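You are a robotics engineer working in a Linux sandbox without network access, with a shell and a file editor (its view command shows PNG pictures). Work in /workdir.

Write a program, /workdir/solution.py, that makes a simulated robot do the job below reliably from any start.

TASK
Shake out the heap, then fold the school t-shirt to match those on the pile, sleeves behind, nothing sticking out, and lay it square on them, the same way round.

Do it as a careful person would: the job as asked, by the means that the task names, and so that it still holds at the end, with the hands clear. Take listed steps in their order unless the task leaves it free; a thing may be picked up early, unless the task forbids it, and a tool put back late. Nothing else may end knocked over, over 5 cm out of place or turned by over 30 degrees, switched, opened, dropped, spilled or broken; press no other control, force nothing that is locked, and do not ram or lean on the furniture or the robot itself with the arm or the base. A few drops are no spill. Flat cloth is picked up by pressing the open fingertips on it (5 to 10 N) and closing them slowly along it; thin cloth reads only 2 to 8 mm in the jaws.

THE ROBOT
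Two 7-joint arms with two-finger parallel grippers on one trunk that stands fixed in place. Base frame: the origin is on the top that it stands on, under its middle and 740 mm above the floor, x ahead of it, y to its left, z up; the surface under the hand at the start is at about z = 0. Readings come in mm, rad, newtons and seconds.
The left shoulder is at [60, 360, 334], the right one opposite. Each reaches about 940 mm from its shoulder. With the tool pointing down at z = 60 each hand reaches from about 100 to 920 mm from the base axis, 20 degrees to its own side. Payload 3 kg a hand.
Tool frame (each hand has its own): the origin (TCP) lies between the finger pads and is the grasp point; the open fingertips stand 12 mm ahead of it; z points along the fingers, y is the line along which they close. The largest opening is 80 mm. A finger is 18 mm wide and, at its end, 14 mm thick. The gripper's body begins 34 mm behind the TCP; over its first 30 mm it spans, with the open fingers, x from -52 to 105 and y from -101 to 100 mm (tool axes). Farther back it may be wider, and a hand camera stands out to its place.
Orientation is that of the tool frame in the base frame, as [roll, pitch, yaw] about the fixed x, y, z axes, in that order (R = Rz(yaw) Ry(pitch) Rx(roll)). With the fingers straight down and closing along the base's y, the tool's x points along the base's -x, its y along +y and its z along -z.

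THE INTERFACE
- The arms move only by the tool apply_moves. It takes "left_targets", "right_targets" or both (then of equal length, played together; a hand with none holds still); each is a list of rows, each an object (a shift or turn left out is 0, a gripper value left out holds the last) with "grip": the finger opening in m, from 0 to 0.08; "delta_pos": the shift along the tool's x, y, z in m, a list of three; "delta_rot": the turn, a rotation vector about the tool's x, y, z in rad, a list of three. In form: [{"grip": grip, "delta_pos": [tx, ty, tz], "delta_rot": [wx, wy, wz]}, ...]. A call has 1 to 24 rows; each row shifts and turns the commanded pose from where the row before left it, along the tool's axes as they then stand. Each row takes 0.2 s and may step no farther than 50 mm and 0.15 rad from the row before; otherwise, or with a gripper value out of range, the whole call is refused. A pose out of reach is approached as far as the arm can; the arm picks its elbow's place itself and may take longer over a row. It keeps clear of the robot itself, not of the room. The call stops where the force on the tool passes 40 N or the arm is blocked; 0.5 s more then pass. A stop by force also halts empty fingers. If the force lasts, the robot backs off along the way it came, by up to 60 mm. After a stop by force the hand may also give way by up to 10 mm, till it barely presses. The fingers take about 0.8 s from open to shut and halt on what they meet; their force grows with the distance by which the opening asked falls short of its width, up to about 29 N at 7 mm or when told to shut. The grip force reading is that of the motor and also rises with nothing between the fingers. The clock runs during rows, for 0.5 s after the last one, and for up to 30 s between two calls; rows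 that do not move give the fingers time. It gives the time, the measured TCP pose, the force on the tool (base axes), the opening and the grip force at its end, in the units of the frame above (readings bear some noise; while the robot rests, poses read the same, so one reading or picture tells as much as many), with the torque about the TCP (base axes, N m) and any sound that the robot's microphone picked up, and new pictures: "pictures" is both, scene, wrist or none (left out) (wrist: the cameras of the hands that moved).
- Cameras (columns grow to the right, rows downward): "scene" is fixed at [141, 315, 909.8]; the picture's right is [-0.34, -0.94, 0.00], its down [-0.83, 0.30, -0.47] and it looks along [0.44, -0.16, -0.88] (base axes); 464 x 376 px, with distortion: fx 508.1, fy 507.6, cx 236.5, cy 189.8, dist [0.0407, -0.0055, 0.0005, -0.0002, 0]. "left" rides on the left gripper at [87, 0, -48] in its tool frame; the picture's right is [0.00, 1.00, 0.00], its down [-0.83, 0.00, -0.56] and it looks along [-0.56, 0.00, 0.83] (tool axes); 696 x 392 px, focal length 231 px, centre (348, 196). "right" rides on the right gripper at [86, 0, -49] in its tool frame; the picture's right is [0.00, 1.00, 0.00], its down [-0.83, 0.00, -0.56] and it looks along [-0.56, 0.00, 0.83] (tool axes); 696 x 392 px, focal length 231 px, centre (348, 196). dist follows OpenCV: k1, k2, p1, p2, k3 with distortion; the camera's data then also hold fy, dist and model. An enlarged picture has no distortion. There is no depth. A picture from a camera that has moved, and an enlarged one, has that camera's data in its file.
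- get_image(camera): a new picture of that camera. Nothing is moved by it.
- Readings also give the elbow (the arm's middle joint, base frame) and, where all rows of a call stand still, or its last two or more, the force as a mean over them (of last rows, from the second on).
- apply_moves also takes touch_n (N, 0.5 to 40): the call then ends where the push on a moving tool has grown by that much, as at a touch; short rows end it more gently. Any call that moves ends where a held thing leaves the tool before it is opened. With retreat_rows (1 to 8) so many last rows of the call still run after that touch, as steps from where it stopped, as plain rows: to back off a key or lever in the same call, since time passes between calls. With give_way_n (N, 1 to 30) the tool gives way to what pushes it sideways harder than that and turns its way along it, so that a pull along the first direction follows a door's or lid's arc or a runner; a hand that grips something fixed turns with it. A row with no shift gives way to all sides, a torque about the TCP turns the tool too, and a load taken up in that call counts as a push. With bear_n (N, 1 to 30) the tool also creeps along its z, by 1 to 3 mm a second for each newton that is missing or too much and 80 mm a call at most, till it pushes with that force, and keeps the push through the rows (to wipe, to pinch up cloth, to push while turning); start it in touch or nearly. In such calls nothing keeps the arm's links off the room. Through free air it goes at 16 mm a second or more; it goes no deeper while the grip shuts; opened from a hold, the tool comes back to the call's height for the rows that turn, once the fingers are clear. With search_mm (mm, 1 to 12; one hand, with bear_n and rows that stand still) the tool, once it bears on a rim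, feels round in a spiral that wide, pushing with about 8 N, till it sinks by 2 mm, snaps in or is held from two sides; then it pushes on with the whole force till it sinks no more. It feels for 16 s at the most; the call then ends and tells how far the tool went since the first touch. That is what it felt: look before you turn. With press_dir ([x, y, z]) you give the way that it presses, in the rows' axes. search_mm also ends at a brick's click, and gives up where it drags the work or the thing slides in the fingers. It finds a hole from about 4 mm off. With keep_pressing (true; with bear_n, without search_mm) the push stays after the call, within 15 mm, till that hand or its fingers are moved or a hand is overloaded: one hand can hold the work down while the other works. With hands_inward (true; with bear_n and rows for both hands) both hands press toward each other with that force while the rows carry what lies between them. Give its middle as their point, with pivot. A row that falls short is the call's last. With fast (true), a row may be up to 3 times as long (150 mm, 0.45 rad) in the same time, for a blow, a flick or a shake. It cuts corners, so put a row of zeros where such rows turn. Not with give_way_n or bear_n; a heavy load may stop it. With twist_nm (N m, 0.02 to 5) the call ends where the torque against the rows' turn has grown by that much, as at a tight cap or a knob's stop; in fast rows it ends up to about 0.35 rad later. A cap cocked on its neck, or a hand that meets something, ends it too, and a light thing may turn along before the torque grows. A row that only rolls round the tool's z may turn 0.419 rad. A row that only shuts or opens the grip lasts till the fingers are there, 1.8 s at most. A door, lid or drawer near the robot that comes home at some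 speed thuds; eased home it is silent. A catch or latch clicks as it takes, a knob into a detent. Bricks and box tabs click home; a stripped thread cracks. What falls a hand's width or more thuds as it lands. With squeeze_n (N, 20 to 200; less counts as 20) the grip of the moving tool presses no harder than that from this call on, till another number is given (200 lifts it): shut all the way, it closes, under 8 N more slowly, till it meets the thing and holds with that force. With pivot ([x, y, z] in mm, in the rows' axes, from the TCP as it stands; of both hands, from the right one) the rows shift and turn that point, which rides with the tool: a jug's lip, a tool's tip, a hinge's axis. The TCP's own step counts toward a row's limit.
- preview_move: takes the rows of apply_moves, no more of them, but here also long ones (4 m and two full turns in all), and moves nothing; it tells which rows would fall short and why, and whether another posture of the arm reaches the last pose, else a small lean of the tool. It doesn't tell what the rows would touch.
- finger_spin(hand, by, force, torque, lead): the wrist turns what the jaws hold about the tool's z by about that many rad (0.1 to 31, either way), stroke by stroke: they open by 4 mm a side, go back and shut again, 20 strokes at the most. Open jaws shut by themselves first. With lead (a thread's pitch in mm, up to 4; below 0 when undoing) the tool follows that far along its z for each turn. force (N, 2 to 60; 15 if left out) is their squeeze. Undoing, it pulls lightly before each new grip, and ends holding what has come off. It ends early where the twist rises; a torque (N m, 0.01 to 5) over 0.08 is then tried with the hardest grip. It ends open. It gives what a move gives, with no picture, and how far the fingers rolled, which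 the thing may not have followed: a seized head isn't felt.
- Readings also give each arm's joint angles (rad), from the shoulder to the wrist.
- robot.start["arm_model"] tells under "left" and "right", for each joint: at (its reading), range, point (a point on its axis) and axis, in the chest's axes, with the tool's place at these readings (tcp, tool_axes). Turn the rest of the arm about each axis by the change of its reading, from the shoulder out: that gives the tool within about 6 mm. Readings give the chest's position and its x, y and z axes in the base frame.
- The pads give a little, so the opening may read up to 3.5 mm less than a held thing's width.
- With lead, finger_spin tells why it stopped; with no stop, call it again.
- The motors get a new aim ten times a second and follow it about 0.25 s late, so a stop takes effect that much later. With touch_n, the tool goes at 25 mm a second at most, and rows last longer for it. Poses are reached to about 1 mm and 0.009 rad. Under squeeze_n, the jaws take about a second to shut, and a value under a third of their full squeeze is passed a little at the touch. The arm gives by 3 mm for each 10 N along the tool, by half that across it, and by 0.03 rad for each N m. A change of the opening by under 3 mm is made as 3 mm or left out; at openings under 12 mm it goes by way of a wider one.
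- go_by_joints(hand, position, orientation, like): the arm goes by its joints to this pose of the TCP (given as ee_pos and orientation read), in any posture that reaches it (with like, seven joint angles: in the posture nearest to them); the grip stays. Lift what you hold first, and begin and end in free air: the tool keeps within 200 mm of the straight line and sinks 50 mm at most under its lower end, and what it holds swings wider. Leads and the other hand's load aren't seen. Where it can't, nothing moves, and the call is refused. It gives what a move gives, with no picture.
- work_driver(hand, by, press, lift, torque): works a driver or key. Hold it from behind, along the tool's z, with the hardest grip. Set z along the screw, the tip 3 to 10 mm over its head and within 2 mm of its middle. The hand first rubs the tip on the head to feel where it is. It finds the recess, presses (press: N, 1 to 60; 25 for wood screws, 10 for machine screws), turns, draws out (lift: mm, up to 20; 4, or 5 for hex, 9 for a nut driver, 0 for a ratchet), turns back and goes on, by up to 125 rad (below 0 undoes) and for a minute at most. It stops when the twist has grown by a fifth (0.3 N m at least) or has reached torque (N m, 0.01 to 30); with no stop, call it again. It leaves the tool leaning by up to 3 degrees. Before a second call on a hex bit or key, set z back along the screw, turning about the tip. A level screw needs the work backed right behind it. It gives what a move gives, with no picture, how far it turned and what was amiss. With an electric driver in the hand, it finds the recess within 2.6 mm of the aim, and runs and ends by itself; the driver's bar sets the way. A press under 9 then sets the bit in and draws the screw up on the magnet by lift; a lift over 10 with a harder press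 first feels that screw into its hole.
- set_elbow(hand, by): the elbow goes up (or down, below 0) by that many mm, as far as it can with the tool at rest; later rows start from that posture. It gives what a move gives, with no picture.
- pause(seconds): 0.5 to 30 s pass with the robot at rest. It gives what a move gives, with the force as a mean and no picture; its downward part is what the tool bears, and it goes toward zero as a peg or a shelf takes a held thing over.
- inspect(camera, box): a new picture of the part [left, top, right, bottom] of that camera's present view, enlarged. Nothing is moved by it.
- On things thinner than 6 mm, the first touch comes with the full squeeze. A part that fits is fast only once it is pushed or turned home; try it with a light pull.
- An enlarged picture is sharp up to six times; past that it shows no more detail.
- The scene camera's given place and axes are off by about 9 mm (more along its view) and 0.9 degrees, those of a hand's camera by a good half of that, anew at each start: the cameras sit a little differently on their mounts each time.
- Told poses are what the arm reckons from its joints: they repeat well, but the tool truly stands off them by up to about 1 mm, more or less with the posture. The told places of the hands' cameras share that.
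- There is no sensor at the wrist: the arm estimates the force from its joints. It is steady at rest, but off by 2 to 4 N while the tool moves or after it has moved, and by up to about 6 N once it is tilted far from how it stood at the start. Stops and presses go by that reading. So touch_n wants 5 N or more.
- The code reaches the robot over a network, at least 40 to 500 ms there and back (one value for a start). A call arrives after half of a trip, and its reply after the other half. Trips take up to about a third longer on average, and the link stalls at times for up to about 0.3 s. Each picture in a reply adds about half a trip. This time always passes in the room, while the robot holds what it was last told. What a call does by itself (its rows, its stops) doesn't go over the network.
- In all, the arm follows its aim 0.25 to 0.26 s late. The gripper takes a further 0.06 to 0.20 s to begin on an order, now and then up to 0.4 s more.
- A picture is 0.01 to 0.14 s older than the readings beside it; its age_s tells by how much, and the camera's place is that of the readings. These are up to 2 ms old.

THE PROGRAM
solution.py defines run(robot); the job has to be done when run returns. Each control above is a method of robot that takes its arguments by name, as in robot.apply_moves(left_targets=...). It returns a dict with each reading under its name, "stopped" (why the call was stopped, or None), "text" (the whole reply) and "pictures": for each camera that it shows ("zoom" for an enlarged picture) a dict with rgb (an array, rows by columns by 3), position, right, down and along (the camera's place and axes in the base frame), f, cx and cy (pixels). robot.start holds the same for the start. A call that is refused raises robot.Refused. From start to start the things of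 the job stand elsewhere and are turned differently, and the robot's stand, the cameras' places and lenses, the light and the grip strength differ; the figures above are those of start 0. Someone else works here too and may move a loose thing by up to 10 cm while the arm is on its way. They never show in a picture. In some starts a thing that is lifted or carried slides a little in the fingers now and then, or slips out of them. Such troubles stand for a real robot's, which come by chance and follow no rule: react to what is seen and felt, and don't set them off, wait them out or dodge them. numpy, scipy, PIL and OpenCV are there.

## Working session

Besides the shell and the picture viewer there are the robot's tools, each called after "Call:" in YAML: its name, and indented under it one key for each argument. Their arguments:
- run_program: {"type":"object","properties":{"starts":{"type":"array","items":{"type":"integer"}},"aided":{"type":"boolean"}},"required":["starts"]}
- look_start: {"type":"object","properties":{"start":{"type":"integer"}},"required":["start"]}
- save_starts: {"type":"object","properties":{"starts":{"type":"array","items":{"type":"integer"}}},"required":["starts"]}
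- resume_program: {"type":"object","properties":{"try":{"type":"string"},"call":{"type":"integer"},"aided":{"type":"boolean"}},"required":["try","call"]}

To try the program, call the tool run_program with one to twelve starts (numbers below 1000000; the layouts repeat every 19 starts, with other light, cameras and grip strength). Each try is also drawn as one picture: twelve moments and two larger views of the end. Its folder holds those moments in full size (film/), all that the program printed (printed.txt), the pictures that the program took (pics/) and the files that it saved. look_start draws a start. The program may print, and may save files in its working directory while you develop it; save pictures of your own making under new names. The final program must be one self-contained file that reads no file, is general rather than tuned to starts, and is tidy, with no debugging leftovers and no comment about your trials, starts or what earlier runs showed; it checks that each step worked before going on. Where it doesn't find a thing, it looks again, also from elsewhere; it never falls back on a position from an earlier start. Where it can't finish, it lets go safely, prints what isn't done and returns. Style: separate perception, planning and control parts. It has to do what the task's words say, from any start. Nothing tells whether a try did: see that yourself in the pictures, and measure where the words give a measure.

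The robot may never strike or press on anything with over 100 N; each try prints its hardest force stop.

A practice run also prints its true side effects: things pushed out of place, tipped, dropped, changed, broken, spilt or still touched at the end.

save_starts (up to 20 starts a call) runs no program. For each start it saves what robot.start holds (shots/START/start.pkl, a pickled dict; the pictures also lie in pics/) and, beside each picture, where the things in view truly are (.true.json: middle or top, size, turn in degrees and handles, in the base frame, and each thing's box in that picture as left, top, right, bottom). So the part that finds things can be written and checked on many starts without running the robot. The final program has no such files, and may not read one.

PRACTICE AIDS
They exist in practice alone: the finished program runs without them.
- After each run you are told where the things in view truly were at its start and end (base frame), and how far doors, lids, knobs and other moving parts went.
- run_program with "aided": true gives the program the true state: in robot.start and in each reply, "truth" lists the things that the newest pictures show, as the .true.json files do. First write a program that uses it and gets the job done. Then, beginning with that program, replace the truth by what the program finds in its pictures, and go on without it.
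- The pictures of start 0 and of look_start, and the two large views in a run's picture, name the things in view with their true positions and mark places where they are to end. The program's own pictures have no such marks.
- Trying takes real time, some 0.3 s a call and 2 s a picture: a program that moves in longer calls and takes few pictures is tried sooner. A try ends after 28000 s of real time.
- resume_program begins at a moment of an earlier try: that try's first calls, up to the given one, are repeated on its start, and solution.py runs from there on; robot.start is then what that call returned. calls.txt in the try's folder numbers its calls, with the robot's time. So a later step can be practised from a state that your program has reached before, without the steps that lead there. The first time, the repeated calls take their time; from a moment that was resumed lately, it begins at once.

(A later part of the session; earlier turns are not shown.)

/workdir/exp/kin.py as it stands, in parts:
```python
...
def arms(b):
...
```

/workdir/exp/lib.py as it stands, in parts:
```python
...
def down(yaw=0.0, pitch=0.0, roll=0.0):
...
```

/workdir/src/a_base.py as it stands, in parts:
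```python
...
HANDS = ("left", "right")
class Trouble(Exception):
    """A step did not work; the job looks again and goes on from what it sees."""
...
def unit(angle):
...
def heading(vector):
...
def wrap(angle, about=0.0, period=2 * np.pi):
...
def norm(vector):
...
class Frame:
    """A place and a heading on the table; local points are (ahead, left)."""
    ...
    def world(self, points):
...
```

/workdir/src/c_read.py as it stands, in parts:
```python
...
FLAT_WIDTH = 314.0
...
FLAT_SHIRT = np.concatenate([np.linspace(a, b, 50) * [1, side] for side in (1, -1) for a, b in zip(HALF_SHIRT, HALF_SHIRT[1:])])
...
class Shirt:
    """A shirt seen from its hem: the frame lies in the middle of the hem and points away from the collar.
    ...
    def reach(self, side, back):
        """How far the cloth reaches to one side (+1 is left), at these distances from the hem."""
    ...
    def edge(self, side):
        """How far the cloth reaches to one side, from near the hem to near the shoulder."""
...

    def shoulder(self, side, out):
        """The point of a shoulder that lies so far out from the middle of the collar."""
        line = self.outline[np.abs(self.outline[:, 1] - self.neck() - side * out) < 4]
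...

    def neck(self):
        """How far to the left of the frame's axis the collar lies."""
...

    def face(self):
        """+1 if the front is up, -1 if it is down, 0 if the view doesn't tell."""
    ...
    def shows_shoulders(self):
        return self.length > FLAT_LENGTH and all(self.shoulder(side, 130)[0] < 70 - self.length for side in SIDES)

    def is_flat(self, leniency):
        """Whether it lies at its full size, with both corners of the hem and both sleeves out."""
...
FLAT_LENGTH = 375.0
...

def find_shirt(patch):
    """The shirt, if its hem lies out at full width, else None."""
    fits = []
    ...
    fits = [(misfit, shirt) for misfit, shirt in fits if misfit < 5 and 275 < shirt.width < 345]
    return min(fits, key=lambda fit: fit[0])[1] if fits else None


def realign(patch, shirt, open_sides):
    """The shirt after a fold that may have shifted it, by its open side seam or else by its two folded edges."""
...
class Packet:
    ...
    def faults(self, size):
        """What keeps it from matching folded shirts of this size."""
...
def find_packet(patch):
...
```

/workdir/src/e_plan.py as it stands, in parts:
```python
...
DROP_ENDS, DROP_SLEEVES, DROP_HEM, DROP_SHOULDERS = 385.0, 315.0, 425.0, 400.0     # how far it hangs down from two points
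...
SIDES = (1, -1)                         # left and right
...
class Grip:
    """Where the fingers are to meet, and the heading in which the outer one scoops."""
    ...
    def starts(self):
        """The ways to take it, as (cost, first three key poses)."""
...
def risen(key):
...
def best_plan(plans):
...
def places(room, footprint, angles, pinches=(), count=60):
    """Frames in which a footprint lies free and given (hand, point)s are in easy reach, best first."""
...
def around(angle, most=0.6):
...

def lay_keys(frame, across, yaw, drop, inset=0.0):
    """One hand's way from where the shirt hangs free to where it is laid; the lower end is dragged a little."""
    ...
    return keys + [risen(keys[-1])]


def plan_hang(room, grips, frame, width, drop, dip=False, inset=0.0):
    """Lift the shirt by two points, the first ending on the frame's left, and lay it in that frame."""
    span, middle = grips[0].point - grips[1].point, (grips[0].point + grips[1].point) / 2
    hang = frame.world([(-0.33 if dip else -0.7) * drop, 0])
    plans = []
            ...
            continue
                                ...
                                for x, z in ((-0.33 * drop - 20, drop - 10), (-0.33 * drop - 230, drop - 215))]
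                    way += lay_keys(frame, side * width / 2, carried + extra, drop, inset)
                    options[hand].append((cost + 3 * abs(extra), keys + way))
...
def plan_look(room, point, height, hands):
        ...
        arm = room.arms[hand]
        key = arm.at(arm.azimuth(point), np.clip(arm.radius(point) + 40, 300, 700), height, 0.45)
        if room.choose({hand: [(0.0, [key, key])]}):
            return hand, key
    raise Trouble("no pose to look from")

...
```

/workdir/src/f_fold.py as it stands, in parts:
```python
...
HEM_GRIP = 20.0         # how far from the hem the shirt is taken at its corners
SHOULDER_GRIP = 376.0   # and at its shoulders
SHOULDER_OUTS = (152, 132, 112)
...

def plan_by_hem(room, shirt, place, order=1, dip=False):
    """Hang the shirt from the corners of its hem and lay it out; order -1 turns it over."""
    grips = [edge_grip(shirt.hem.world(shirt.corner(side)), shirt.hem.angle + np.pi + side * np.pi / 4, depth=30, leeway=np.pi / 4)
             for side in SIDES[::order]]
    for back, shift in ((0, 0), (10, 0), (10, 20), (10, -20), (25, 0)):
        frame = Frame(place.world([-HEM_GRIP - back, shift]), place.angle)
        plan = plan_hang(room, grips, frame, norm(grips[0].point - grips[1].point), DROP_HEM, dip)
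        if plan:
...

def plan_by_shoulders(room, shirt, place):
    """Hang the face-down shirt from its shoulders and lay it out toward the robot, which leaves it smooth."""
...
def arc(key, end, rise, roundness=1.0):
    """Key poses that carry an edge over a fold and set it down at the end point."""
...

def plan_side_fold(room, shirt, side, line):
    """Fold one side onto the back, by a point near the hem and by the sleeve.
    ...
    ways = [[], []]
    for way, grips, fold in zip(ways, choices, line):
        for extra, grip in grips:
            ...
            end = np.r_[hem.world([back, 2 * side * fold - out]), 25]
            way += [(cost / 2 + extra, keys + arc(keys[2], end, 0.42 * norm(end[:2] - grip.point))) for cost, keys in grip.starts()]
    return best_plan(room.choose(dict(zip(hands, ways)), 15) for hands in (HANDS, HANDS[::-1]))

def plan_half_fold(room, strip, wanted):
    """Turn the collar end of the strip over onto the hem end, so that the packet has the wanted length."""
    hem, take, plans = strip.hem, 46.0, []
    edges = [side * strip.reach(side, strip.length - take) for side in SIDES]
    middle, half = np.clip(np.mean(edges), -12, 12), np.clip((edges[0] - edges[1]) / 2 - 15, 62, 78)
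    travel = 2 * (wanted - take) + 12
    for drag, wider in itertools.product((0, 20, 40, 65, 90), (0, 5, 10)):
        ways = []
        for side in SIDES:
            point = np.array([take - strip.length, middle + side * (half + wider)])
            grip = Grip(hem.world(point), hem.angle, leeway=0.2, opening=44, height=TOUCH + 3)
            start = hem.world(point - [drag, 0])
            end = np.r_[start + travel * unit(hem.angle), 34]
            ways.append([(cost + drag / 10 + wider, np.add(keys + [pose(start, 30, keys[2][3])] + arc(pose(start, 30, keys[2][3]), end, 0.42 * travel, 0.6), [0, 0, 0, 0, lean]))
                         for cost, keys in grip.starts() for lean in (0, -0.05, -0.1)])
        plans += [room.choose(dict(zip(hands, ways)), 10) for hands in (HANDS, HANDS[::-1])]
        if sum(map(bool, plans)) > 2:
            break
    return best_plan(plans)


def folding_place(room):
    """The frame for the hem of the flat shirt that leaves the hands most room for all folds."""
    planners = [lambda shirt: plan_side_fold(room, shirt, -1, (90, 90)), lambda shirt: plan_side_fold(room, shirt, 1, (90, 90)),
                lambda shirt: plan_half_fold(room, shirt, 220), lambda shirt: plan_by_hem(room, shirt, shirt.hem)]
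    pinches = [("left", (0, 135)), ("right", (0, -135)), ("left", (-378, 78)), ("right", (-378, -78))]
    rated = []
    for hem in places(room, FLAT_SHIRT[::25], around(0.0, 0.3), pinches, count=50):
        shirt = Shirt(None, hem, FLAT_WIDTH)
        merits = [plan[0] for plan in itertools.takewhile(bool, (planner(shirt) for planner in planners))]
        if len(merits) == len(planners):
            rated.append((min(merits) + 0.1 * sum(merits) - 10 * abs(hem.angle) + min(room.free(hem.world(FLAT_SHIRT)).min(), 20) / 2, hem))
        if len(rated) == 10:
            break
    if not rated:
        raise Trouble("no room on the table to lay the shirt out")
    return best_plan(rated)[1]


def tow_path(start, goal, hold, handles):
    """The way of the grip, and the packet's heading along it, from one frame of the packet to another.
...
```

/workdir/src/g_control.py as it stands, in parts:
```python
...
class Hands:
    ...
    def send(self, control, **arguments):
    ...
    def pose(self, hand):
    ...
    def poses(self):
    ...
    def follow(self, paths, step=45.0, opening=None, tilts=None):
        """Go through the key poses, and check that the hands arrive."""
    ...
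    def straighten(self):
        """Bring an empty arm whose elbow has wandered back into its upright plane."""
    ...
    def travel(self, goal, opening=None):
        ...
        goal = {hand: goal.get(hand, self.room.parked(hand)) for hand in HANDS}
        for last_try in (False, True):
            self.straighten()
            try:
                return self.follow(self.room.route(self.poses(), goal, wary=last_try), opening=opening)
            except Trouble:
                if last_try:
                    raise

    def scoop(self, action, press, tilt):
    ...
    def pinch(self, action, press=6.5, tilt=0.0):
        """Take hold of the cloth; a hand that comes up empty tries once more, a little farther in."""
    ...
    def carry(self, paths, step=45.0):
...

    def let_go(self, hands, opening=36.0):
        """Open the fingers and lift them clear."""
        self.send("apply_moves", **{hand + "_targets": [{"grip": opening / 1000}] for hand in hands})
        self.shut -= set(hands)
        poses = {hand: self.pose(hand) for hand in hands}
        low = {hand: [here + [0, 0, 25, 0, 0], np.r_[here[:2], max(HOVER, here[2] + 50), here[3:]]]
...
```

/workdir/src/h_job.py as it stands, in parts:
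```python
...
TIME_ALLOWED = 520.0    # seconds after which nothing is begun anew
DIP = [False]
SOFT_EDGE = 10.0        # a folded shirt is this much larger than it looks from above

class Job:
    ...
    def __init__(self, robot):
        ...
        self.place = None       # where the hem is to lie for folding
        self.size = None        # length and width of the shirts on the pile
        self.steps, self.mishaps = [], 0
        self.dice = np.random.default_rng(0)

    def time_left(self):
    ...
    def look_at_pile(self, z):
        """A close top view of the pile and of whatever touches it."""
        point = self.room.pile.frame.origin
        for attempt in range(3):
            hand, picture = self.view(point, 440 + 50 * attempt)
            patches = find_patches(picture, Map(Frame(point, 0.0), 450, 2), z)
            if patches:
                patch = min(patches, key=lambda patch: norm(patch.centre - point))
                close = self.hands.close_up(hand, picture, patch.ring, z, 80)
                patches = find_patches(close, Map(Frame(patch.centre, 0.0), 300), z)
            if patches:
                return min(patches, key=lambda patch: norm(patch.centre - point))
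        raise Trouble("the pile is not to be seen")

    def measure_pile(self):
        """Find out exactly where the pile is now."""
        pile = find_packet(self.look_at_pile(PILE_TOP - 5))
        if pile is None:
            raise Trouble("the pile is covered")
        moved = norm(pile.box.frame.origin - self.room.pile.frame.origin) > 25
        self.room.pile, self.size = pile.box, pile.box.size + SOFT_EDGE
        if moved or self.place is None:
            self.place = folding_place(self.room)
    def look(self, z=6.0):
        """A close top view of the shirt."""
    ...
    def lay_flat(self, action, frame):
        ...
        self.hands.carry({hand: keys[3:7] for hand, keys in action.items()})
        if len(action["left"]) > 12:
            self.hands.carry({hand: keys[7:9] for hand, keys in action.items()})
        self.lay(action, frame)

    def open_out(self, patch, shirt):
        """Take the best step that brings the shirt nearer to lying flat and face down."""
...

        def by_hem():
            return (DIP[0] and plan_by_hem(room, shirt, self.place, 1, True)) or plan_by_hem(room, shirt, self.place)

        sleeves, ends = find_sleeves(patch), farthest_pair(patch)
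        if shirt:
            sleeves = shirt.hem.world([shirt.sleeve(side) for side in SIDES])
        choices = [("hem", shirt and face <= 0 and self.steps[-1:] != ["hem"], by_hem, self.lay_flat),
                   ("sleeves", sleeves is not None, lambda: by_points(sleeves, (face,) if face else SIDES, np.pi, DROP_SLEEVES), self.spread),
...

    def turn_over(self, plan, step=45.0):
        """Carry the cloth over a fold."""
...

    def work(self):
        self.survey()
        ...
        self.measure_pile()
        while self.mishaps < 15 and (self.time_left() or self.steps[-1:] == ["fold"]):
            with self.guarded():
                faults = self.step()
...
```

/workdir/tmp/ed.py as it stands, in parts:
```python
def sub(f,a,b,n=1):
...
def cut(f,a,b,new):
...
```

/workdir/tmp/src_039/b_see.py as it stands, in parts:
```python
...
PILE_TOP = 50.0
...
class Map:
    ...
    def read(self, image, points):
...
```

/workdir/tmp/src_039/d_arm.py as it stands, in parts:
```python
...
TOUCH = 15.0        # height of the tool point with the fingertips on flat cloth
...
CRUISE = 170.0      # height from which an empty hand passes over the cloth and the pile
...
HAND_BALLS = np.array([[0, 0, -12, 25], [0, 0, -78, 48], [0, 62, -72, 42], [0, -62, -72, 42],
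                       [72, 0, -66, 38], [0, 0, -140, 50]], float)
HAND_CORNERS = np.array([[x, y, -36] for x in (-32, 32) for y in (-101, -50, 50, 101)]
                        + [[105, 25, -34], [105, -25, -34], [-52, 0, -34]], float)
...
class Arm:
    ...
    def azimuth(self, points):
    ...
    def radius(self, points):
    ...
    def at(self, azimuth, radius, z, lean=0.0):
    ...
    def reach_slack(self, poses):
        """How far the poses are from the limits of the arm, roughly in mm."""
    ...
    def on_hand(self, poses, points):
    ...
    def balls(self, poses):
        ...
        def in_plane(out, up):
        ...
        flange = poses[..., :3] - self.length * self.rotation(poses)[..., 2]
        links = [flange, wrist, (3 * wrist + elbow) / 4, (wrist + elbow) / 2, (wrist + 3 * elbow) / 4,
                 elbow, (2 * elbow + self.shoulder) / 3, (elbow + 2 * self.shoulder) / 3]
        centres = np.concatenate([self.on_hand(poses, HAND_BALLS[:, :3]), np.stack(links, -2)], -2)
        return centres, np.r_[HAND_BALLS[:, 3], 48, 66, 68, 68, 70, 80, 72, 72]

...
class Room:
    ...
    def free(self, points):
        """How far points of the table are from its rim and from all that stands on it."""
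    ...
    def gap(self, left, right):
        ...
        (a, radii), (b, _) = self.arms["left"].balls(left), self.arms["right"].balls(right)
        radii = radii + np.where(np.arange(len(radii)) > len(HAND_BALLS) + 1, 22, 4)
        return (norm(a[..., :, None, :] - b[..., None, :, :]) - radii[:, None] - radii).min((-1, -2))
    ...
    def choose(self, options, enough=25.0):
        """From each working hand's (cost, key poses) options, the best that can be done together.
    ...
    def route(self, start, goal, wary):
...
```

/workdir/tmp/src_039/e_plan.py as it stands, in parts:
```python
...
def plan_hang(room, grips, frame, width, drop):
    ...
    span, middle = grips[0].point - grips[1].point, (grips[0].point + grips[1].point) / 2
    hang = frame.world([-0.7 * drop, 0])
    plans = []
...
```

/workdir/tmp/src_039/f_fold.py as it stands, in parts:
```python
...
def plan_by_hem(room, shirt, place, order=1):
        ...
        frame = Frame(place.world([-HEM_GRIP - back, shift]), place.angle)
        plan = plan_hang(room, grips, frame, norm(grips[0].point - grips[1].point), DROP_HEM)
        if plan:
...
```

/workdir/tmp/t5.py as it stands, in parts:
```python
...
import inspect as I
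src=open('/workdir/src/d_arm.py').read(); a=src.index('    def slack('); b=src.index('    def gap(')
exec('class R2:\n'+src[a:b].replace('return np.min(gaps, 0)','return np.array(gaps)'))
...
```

View /workdir/tmp/m.png

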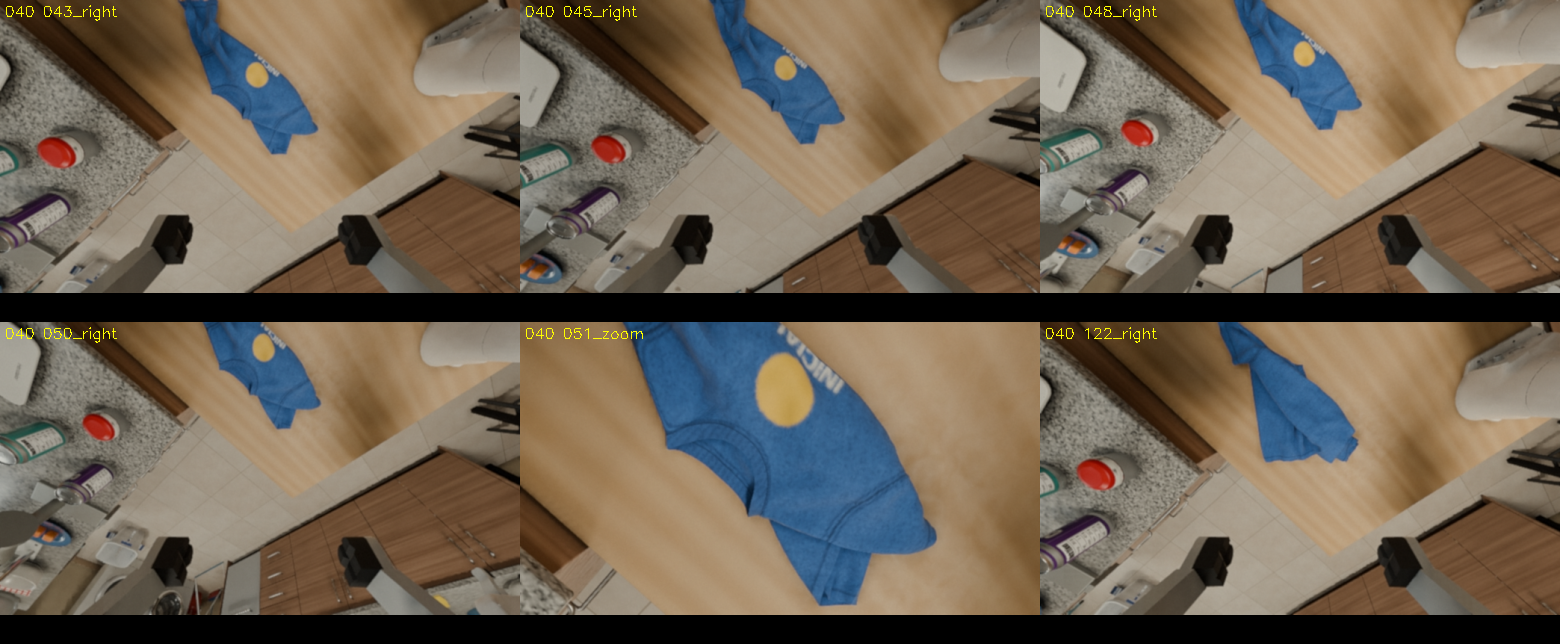

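```bash
cd /workdir; cp -r src tmp/src_046; cat > tmp/p1.py <<'E'
exec(open('/workdir/tmp/ed.py').read())
# arm model
sub('d_arm.py','''        links = [flange, wrist, (3 * wrist + elbow) / 4, (wrist + elbow) / 2, (wrist + 3 * elbow) / 4,
                 elbow, (2 * elbow + self.shoulder) / 3, (elbow + 2 * self.shoulder) / 3]
        centres = np.concatenate([self.on_hand(poses, HAND_BALLS[:, :3]), np.stack(links, -2)], -2)
        return centres, np.r_[HAND_BALLS[:, 3], 48, 66, 68, 68, 70, 80, 72, 72]''',
'''        aside = np.cross([0, 0, 1], in_plane(np.ones_like(slope), 0 * slope) - self.shoulder)
        forearm = [wrist + share * (elbow - wrist) + bow * aside for share, bow, _ in FOREARM_BALLS]
        links = [flange, *forearm, (2 * elbow + self.shoulder) / 3, (elbow + 2 * self.shoulder) / 3]
        centres = np.concatenate([self.on_hand(poses, HAND_BALLS[:, :3]), np.stack(links, -2)], -2)
        return centres, np.r_[HAND_BALLS[:, 3], 48, FOREARM_BALLS[:, 2], 72, 72]''')
sub('d_arm.py','''HAND_CORNERS =''','''# Along a forearm, which bows out to its left: the share of the way to the elbow, the bow and the radius.
FOREARM_BALLS = np.array([[0, 0, 62], [0, 62, 66], [0.25, 62, 66], [0.25, 10, 52], [0.5, 35, 72], [0.75, 0, 70], [1, 0, 85]])
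HAND_CORNERS =''')
sub('d_arm.py','len(HAND_BALLS) + 1, 22, 4)','len(HAND_BALLS) + 1, 12, 4)')
# look pose
sub('e_plan.py','''        key = arm.at(arm.azimuth(point), np.clip(arm.radius(point) + 40, 300, 700), height, 0.45)
        if room.choose({hand: [(0.0, [key, key])]}):
            return hand, key
''','''        for radius in np.arange(max(arm.radius(point) + 40, 300), 280, -20):
            key = arm.at(arm.azimuth(point), radius, height, 0.45)
            if arm.reach_slack(key) > 35 and room.choose({hand: [(0.0, [key, key])]}):
                return hand, key
''')
sub('e_plan.py',', drop, dip=False, inset=0.0):',', drop, inset=0.0):')
sub('e_plan.py','(-0.33 if dip else -0.7) * drop','-0.7 * drop')
cut('e_plan.py','                    if dip:','                    way += lay_keys','')
# folds
cut('f_fold.py','SHOULDER_GRIP =','def plan_by_hem','''SWEEP = 42.0            # how far the opened fingers stroke on over a turned edge, to lay it down


''')
sub('f_fold.py',', order=1, dip=False):\n    """Hang the shirt from the corners of its hem and lay it out; order -1 turns it over."""','):\n    """Hang the shirt from the corners of its hem and lay it out."""')
sub('f_fold.py','SIDES[::order]','SIDES'); sub('f_fold.py',', DROP_HEM, dip)',', DROP_HEM)')
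cut('f_fold.py','def plan_by_shoulders','def plan_side_fold','''def arc(key, end, rise, sweep, roundness=1.0):
    """Key poses that carry an edge over a fold, set it down at the end point and stroke on over it."""
    t = np.linspace(0, 1, 9)[1:, None]
    share = roundness * (1 - np.cos(np.pi * t)) / 2 + (1 - roundness) * t
    keys = key + np.r_[end - key[:3], 0, 0] * share + np.sin(np.pi * t) * [0, 0, rise, 0, 0]
    swept = keys[-1] + np.r_[sweep * unit(heading(end - key[:3])), 12, 0, 0]
    return [*keys, swept, risen(swept)]


''')
sub('f_fold.py','''            way += [(cost / 2 + extra, keys + arc(keys[2], end, 0.42 * norm(end[:2] - grip.point))) for cost, keys in grip.starts()]''',
'''            way += [(cost / 2 + extra, keys + arc(keys[2], end, 0.4 * norm(end[:2] - grip.point), sweep)) for cost, keys in grip.starts()]''')
sub('f_fold.py','for way, grips, fold in zip(ways, choices, line):','for way, grips, fold, sweep in zip(ways, choices, line, (0.6 * SWEEP, SWEEP)):')
cut('f_fold.py','def plan_half_fold',None,'''def plan_half_fold(room, strip, wanted):
    """Turn the collar end of the strip over onto the hem end, so that the packet has the wanted length.

    Where the hands would come too near the table's rim, they first drag the strip toward them.
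    """
    hem, plans = strip.hem, []
    fold = wanted + 6 - strip.length
    for drag, sweep in sorted(itertools.product((0, 20, 40, 60, 85), (SWEEP, 25, 10)), key=lambda c: c[0] - 2 * c[1]):
        ways = []
        for side in SIDES:
            across = side * np.clip(strip.reach(side, strip.length - 55) - 14, 68, 88)
            back = max(strip.end(across) + TAKE[0], TAKE[0] + 4 - strip.length)
            start, end = hem.world([[back - drag, across], [2 * fold - back - drag, across]])
            ways.append([])
            for cost, keys in Grip(hem.world([back, across]), hem.angle, leeway=0.27, opening=42, height=TOUCH + 3).starts():
                dragged = pose(start, 30, keys[2][3])
                way = np.array(keys + [dragged] + arc(dragged, np.r_[end, 36], 0.42 * norm(end - start), sweep, 0.6))
                for first, last in ((0, 0), (0, -0.2), (-0.1, -0.2)):
                    leans = np.interp(np.arange(len(way)), [3, 9], [first, last])
                    ways[-1].append((cost + drag / 20 + (SWEEP - sweep) / 4 - 5 * last, np.c_[way[:, :4], leans]))
        plans.append(room.choose(dict(zip(HANDS, ways)), 10))
        if sum(map(bool, plans)) > 2:
            break
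    return best_plan(plans)


TAKE = [28.0]


def folding_place(room):
    """The frame for the hem of the flat shirt that leaves the hands most room for all folds."""
    def shirt_at(hem, ahead):
        return Shirt(None, Frame(hem.world([ahead, 0]), hem.angle), FLAT_WIDTH)

    planners = [lambda hem: plan_by_hem(room, shirt_at(hem, 0), hem),
                lambda hem: plan_side_fold(room, shirt_at(hem, 0), -1, (90, 90)),
                lambda hem: plan_side_fold(room, shirt_at(hem, 0), 1, (90, 90)),
                lambda hem: plan_half_fold(room, shirt_at(hem, -15), 220)]
    pinches = [("left", (0, 135)), ("right", (0, -135)), ("left", (-400, 78)), ("right", (-400, -78))]
    rated = []
    for hem in places(room, FLAT_SHIRT[::25], around(0.0, 0.3), pinches, count=50):
        merits = [plan[0] for plan in itertools.takewhile(bool, (planner(hem) for planner in planners))]
        if len(merits) == len(planners):
            rated.append((min(merits) + 0.1 * sum(merits) - 10 * abs(hem.angle) + min(room.free(hem.world(FLAT_SHIRT)).min(), 20) / 2, hem))
        if len(rated) == 10:
            break
    if not rated:
        raise Trouble("no room on the table to lay the shirt out")
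    return best_plan(rated)[1]


# The way of a carried packet's grips: the share of the way to the pile, how far back they swing, and their height.
CARRY_WAY = [(0, 8, 70), (0, 50, 140), (0, 90, 200), (0.1, 85, 238), (0.5, 85, 240), (1, 100, 235),
             (1, 100, 195), (1, 62, 172), (1, 27, 135), (1, 6, 100), (1, 0, 76)]


def plan_carry(room, packet):
    """Take the packet by both sides near its open end, so that the fold hangs down, and lay it on the pile.

    The hands only fit beside each other if they close on a slant. The one that scoops away
    from the fold shortens the cloth on its side, and makes up for that when it lays it down.
    """
    start, goal, plans = packet.frame, room.pile.frame, []
    turn = wrap(goal.angle - start.angle)
    for slant in (0.85, -0.85, 1.0, -1.0, 1.15, -1.15):
        options = {hand: [] for hand in HANDS}
        for hand, side in zip(HANDS, SIDES):
            forward = np.sign(side * slant)
            hold = packet.size / 2 * [1, side] + [6 * forward - 62, -22 * side]
            grip = Grip(start.world(hold), start.angle - side * np.pi / 2 + slant, leeway=0, opening=54, height=TOUCH + 8)
            for (_, keys), lean in itertools.product(grip.starts(), (0, -0.15, -0.3)):
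                for share, back, z in CARRY_WAY:
                    frame = Frame(start.origin + share * (goal.origin - start.origin), start.angle + share * turn)
                    back += share * (14 if forward > 0 else -4)
                    keys = keys + [pose(frame.world(hold - [back, 0]), z, keys[2][3] + share * turn, lean * min(2 * share, 1))]
                options[hand].append((20 * abs(slant) - 10 * lean, keys + [risen(keys[-1])]))
        plans.append(room.choose(options, 15))
    return best_plan(plans)
''')
# perception
cut('c_read.py','    def shoulder(self, side, out):','    def neck(self):','''    def end(self, across):
        """Where the cloth ends toward the collar, so far to the left of the axis."""
        return self.outline[np.abs(self.outline[:, 1] - across) < 4, 0].min(initial=0.0)

''')
sub('c_read.py','self.shoulder(side, 130)[0] < 70','self.end(self.neck() + 130 * side) < 70')
sub('c_read.py','''def find_shirt(patch):
    """The shirt, if its hem lies out at full width, else None."""''','''def find_shirt(patch):
    """The shirt, if its hem lies out at full width, else None. In doubt the hem is the edge far from the robot."""''')
sub('c_read.py','''    return min(fits, key=lambda fit: fit[0])[1] if fits else None''',
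'''    fits = [(misfit + abs(shirt.width - FLAT_WIDTH) / 10 - np.cos(shirt.hem.angle), shirt) for misfit, shirt in fits]
    return min(fits, key=lambda fit: fit[0])[1] if fits else None''')
# control
sub('g_control.py','''        for last_try in (False, True):
            self.straighten()
            try:
                return self.follow(self.room.route(self.poses(), goal, wary=last_try), opening=opening)
            except Trouble:
                if last_try:
                    raise
''','''        for attempt in range(3):
            self.straighten()
            try:
                return self.follow(self.room.route(self.poses(), goal, wary=attempt > 0), opening=opening)
            except Trouble:
                if attempt == 2:
                    raise
                if attempt == 1:
                    self.part()

    def part(self):
        """Swing each empty hand a little to its own side, out of the other's way."""
        for hand, arm in self.room.arms.items():
            here = self.pose(hand)
            aside = 0.3 * np.sign(arm.shoulder[1])
            key = pose(arm.at(arm.azimuth(here) + aside, min(arm.radius(here), 480), 0), max(here[2], CRUISE), here[3] + aside)
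            with contextlib.suppress(Trouble):
                self.follow({hand: [np.r_[here[:2], key[2], here[3:]], key]})
''')
sub('g_control.py','''    def let_go(self, hands, opening=36.0):
        """Open the fingers and lift them clear."""
        self.send("apply_moves", **{hand + "_targets": [{"grip": opening / 1000}] for hand in hands})
        self.shut -= set(hands)
''','''    def open(self, hands, opening):
        self.send("apply_moves", **{hand + "_targets": [{"grip": opening / 1000}] for hand in hands})
        self.shut -= set(hands)

    def let_go(self, hands, opening=36.0):
        """Open the fingers and lift them clear."""
        self.open(hands, opening)
''')
# job
sub('h_job.py','DIP = [False]\n','')
sub('h_job.py','''        if len(action["left"]) > 12:
            self.hands.carry({hand: keys[7:9] for hand, keys in action.items()})
''','')
cut('h_job.py','        def by_hem():','        sleeves, ends =','')
sub('h_job.py','''face <= 0 and self.steps[-1:] != ["hem"], by_hem, self.lay_flat)''','''face <= 0 and (self.steps[-1:] != ["hem"] or shirt.is_flat(0)),
                    lambda: plan_by_hem(room, shirt, self.place), self.lay_flat)''')
sub('h_job.py','''        self.size = None        # length and width of the shirts on the pile
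''','''        self.size = None        # length and width of the shirts on the pile
        self.folding = None     # the shirt, while it is being folded
''')
cut('h_job.py','    def turn_over(','    def work(self):','''    def turn_over(self, plan, tilt=0.0):
        """Carry the cloth over a fold, let go and stroke the edge down."""
        if plan is None:
            raise Trouble("no room for the fold")
        self.hands.pinch(plan[1], tilt=tilt)
        self.hands.carry({hand: keys[3:-2] for hand, keys in plan[1].items()})
        self.hands.open(HANDS, 30)
        self.hands.follow({hand: keys[-2:] for hand, keys in plan[1].items()}, 25)

    def fold_line(self, shirt, side):
        """How far from the shirt's axis a side is to be folded, at the hem and at the shoulder."""
        half, other = self.size[1] / 2 - 5, shirt.edge(-side)
        if other.max() < half + 40:
            half += np.clip((half + 5 - np.median(other)) / 2, -8, 8)
        return np.array([half, half])

    def can_fold(self, shirt):
        return (all(plan_side_fold(self.room, shirt, side, self.fold_line(shirt, side)) for side in SIDES)
                and plan_half_fold(self.room, shirt, self.size[0]))

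    def fold(self, patch):
        """Make the next fold: a side onto the back or, after both, the collar end onto the hem.

        Tells whether the shirt lay fit for that.
        """
        half, seen = self.size[1] / 2, Shirt(patch, self.folding.hem, self.folding.width)
        if seen.length < FLAT_LENGTH or self.steps[-7:] == ["fold"] * 7:
            return False
        open_sides = [side for side in SIDES if np.median(seen.edge(side)) > half + 35]
        shirt = self.folding = realign(patch, self.folding, open_sides)
        if any(np.abs(shirt.edge(side) - half).max() > 30 for side in SIDES if side not in open_sides):
            return False
        self.steps.append("fold")
        if open_sides:
            side = max(open_sides, key=lambda side: shirt.edge(side).max())
            self.turn_over(plan_side_fold(self.room, shirt, side, self.fold_line(shirt, side)))
        else:
            self.turn_over(plan_half_fold(self.room, shirt, self.size[0]), tilt=0.08)
            self.where = shirt.hem.world([-130, 0])
        return True

    # Laying it on the pile

    def stack(self):
        """Carry the packet onto the pile; gives what is amiss with it there."""
        self.measure_pile()
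        packet = find_packet(self.look(18))
        plan = packet and plan_carry(self.room, packet.box)
        if plan is None:
            raise Trouble("no clear way onto the pile")
        self.steps.append("stack")
        self.hands.pinch(plan[1], 8.0, tilt=0.12)
        self.hands.carry({hand: keys[3:9] for hand, keys in plan[1].items()}, 38)
        self.hands.carry({hand: keys[9:-1] for hand, keys in plan[1].items()}, 25)
        self.hands.let_go(HANDS, 50)
        top = find_packet(self.look_at_pile(PILE_TOP + 12))
        return top.faults(self.size) if top else ["not folded"]

    def step(self):
        """Look and take one step; gives the list of faults once the shirt is on the pile."""
        patch = self.look(10 if self.folding else 6)
        if self.folding:
            if self.fold(patch):
                return None
            packet = find_packet(patch)
            if packet and not (packet.faults(self.size) and self.time_left()):
                return self.stack()
            self.folding = None
        shirt = find_shirt(patch)
        if self.steps and shirt and shirt.face() < 0 and shirt.is_flat(7 * self.steps.count("hem")) and self.can_fold(shirt):
            self.folding = shirt
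            self.steps.append("flat")
            self.fold(patch)
        else:
            self.open_out(patch, shirt)
        return None

''')
sub('h_job.py','self.steps[-1:] == ["fold"]):\n            with','self.folding):\n            with')
E
python3 tmp/p1.py; ./mk.sh; cat tmp/t4.py; cat dev/util.py | cut -c1-200
```

```text
exec(open('/workdir/dev/vlib.py').read())
import re,sys
def getroom(k):
    return roomof(getv(f'/workdir/runs/039_start{k}/v01.pkl'),k)
if __name__=='__main__':
  for k in map(int,sys.argv[1:]) if sys.argv[1:] else (0,2,3,4,5,6,7,8,9,10,12,13):
    room=getroom(k); t=time.time()
    try: P=folding_place(room)
    except Trouble as e: print(k,e); continue
    out=f"{k} rim {room.table.corners()[:,0].max():.0f} place {P.origin} {P.angle:.2f} free {room.free(P.world(FLAT_SHIRT)).min():.0f} t{time.time()-t:.1f}"
    S=Shirt(None,P,314)
    sf=[plan_side_fold(room,S,s,(90,90)) for s in SIDES]; hf=plan_half_fold(room,S,220); dp=plan_by_hem(room,S,P,1,True)
    out+=f" folds {[x and round(x[0]) for x in sf+[hf,dp]]} half {hf[1]['left'][3][:2]}->{hf[1]['left'][-2][:2]}"
    end=(hf[1]['left'][-2][:2]+hf[1]['right'][-2][:2])/2
    tw=plan_tow(room,Box(Frame(end+unit(P.angle)*(55-110),P.angle),np.array([220,190.])))
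    out+=f" tow {tw and (round(tw[0]),list(tw[1]))}"
    for f in sorted(glob.glob(f'/workdir/runs/039_start{k}/v*.pkl')):
        p=getv(f)
        if p.d['steps'][-1:]==['ends'] and (sl:=find_sleeves(p)) is not None:
            g=[edge_grip(q,inward(p,q)) for q in sl]; t=time.time(); pl=plan_spread(room,[g,g[::-1]],np.pi,DROP_SLEEVES)
            out+=f" T {pl and (round(pl[0]),pl[2].origin,round(pl[2].angle,2),pl[1]['left'][-2][:2],pl[1]['right'][-2][:2])} t{time.time()-t:.1f}"; break
    print(out.replace('array','').replace('np.float64',''),flush=True)
import cv2,json,glob,numpy as np,sys,os,pickle,time
np.set_printoptions(precision=1, suppress=True, linewidth=170)
def load(f):
    d=json.load(open(f[:-4]+'.json')); p={k:np.array(v) for k,v in d.items() if k in('position','right','down','along','f','cx','cy')}; p['rgb']=cv2.imread(f)[...,::-1]; return p
def source(): return ''.join(open(f).read() for f in sorted(glob.glob('/workdir/src/*.py')))
def show(rgb): return np.ascontiguousarray(np.clip(rgb,0,255).astype('u1')[::-1,::-1,::-1])
def px(plan,pts):
    c=plan.cells(pts); n=2*plan.half/plan.step
    return np.round(n-c[...,::-1]).astype(np.int32)
def sheet(ims,cols,scale=1,f='/workdir/tmp/m.png'):
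    ims=[cv2.resize(i,None,fx=scale,fy=scale,interpolation=cv2.INTER_AREA) for i in ims]
    h=max(i.shape[0] for i in ims); w=max(i.shape[1] for i in ims); out=[]
    for i in ims:
        c=np.zeros((h,w,3),np.uint8); c[:i.shape[0],:i.shape[1]]=i; out.append(c)
    while len(out)%cols: out.append(out[0]*0)
    cv2.imwrite(f,np.vstack([np.hstack(out[i:i+cols]) for i in range(0,len(out),cols)]))
```

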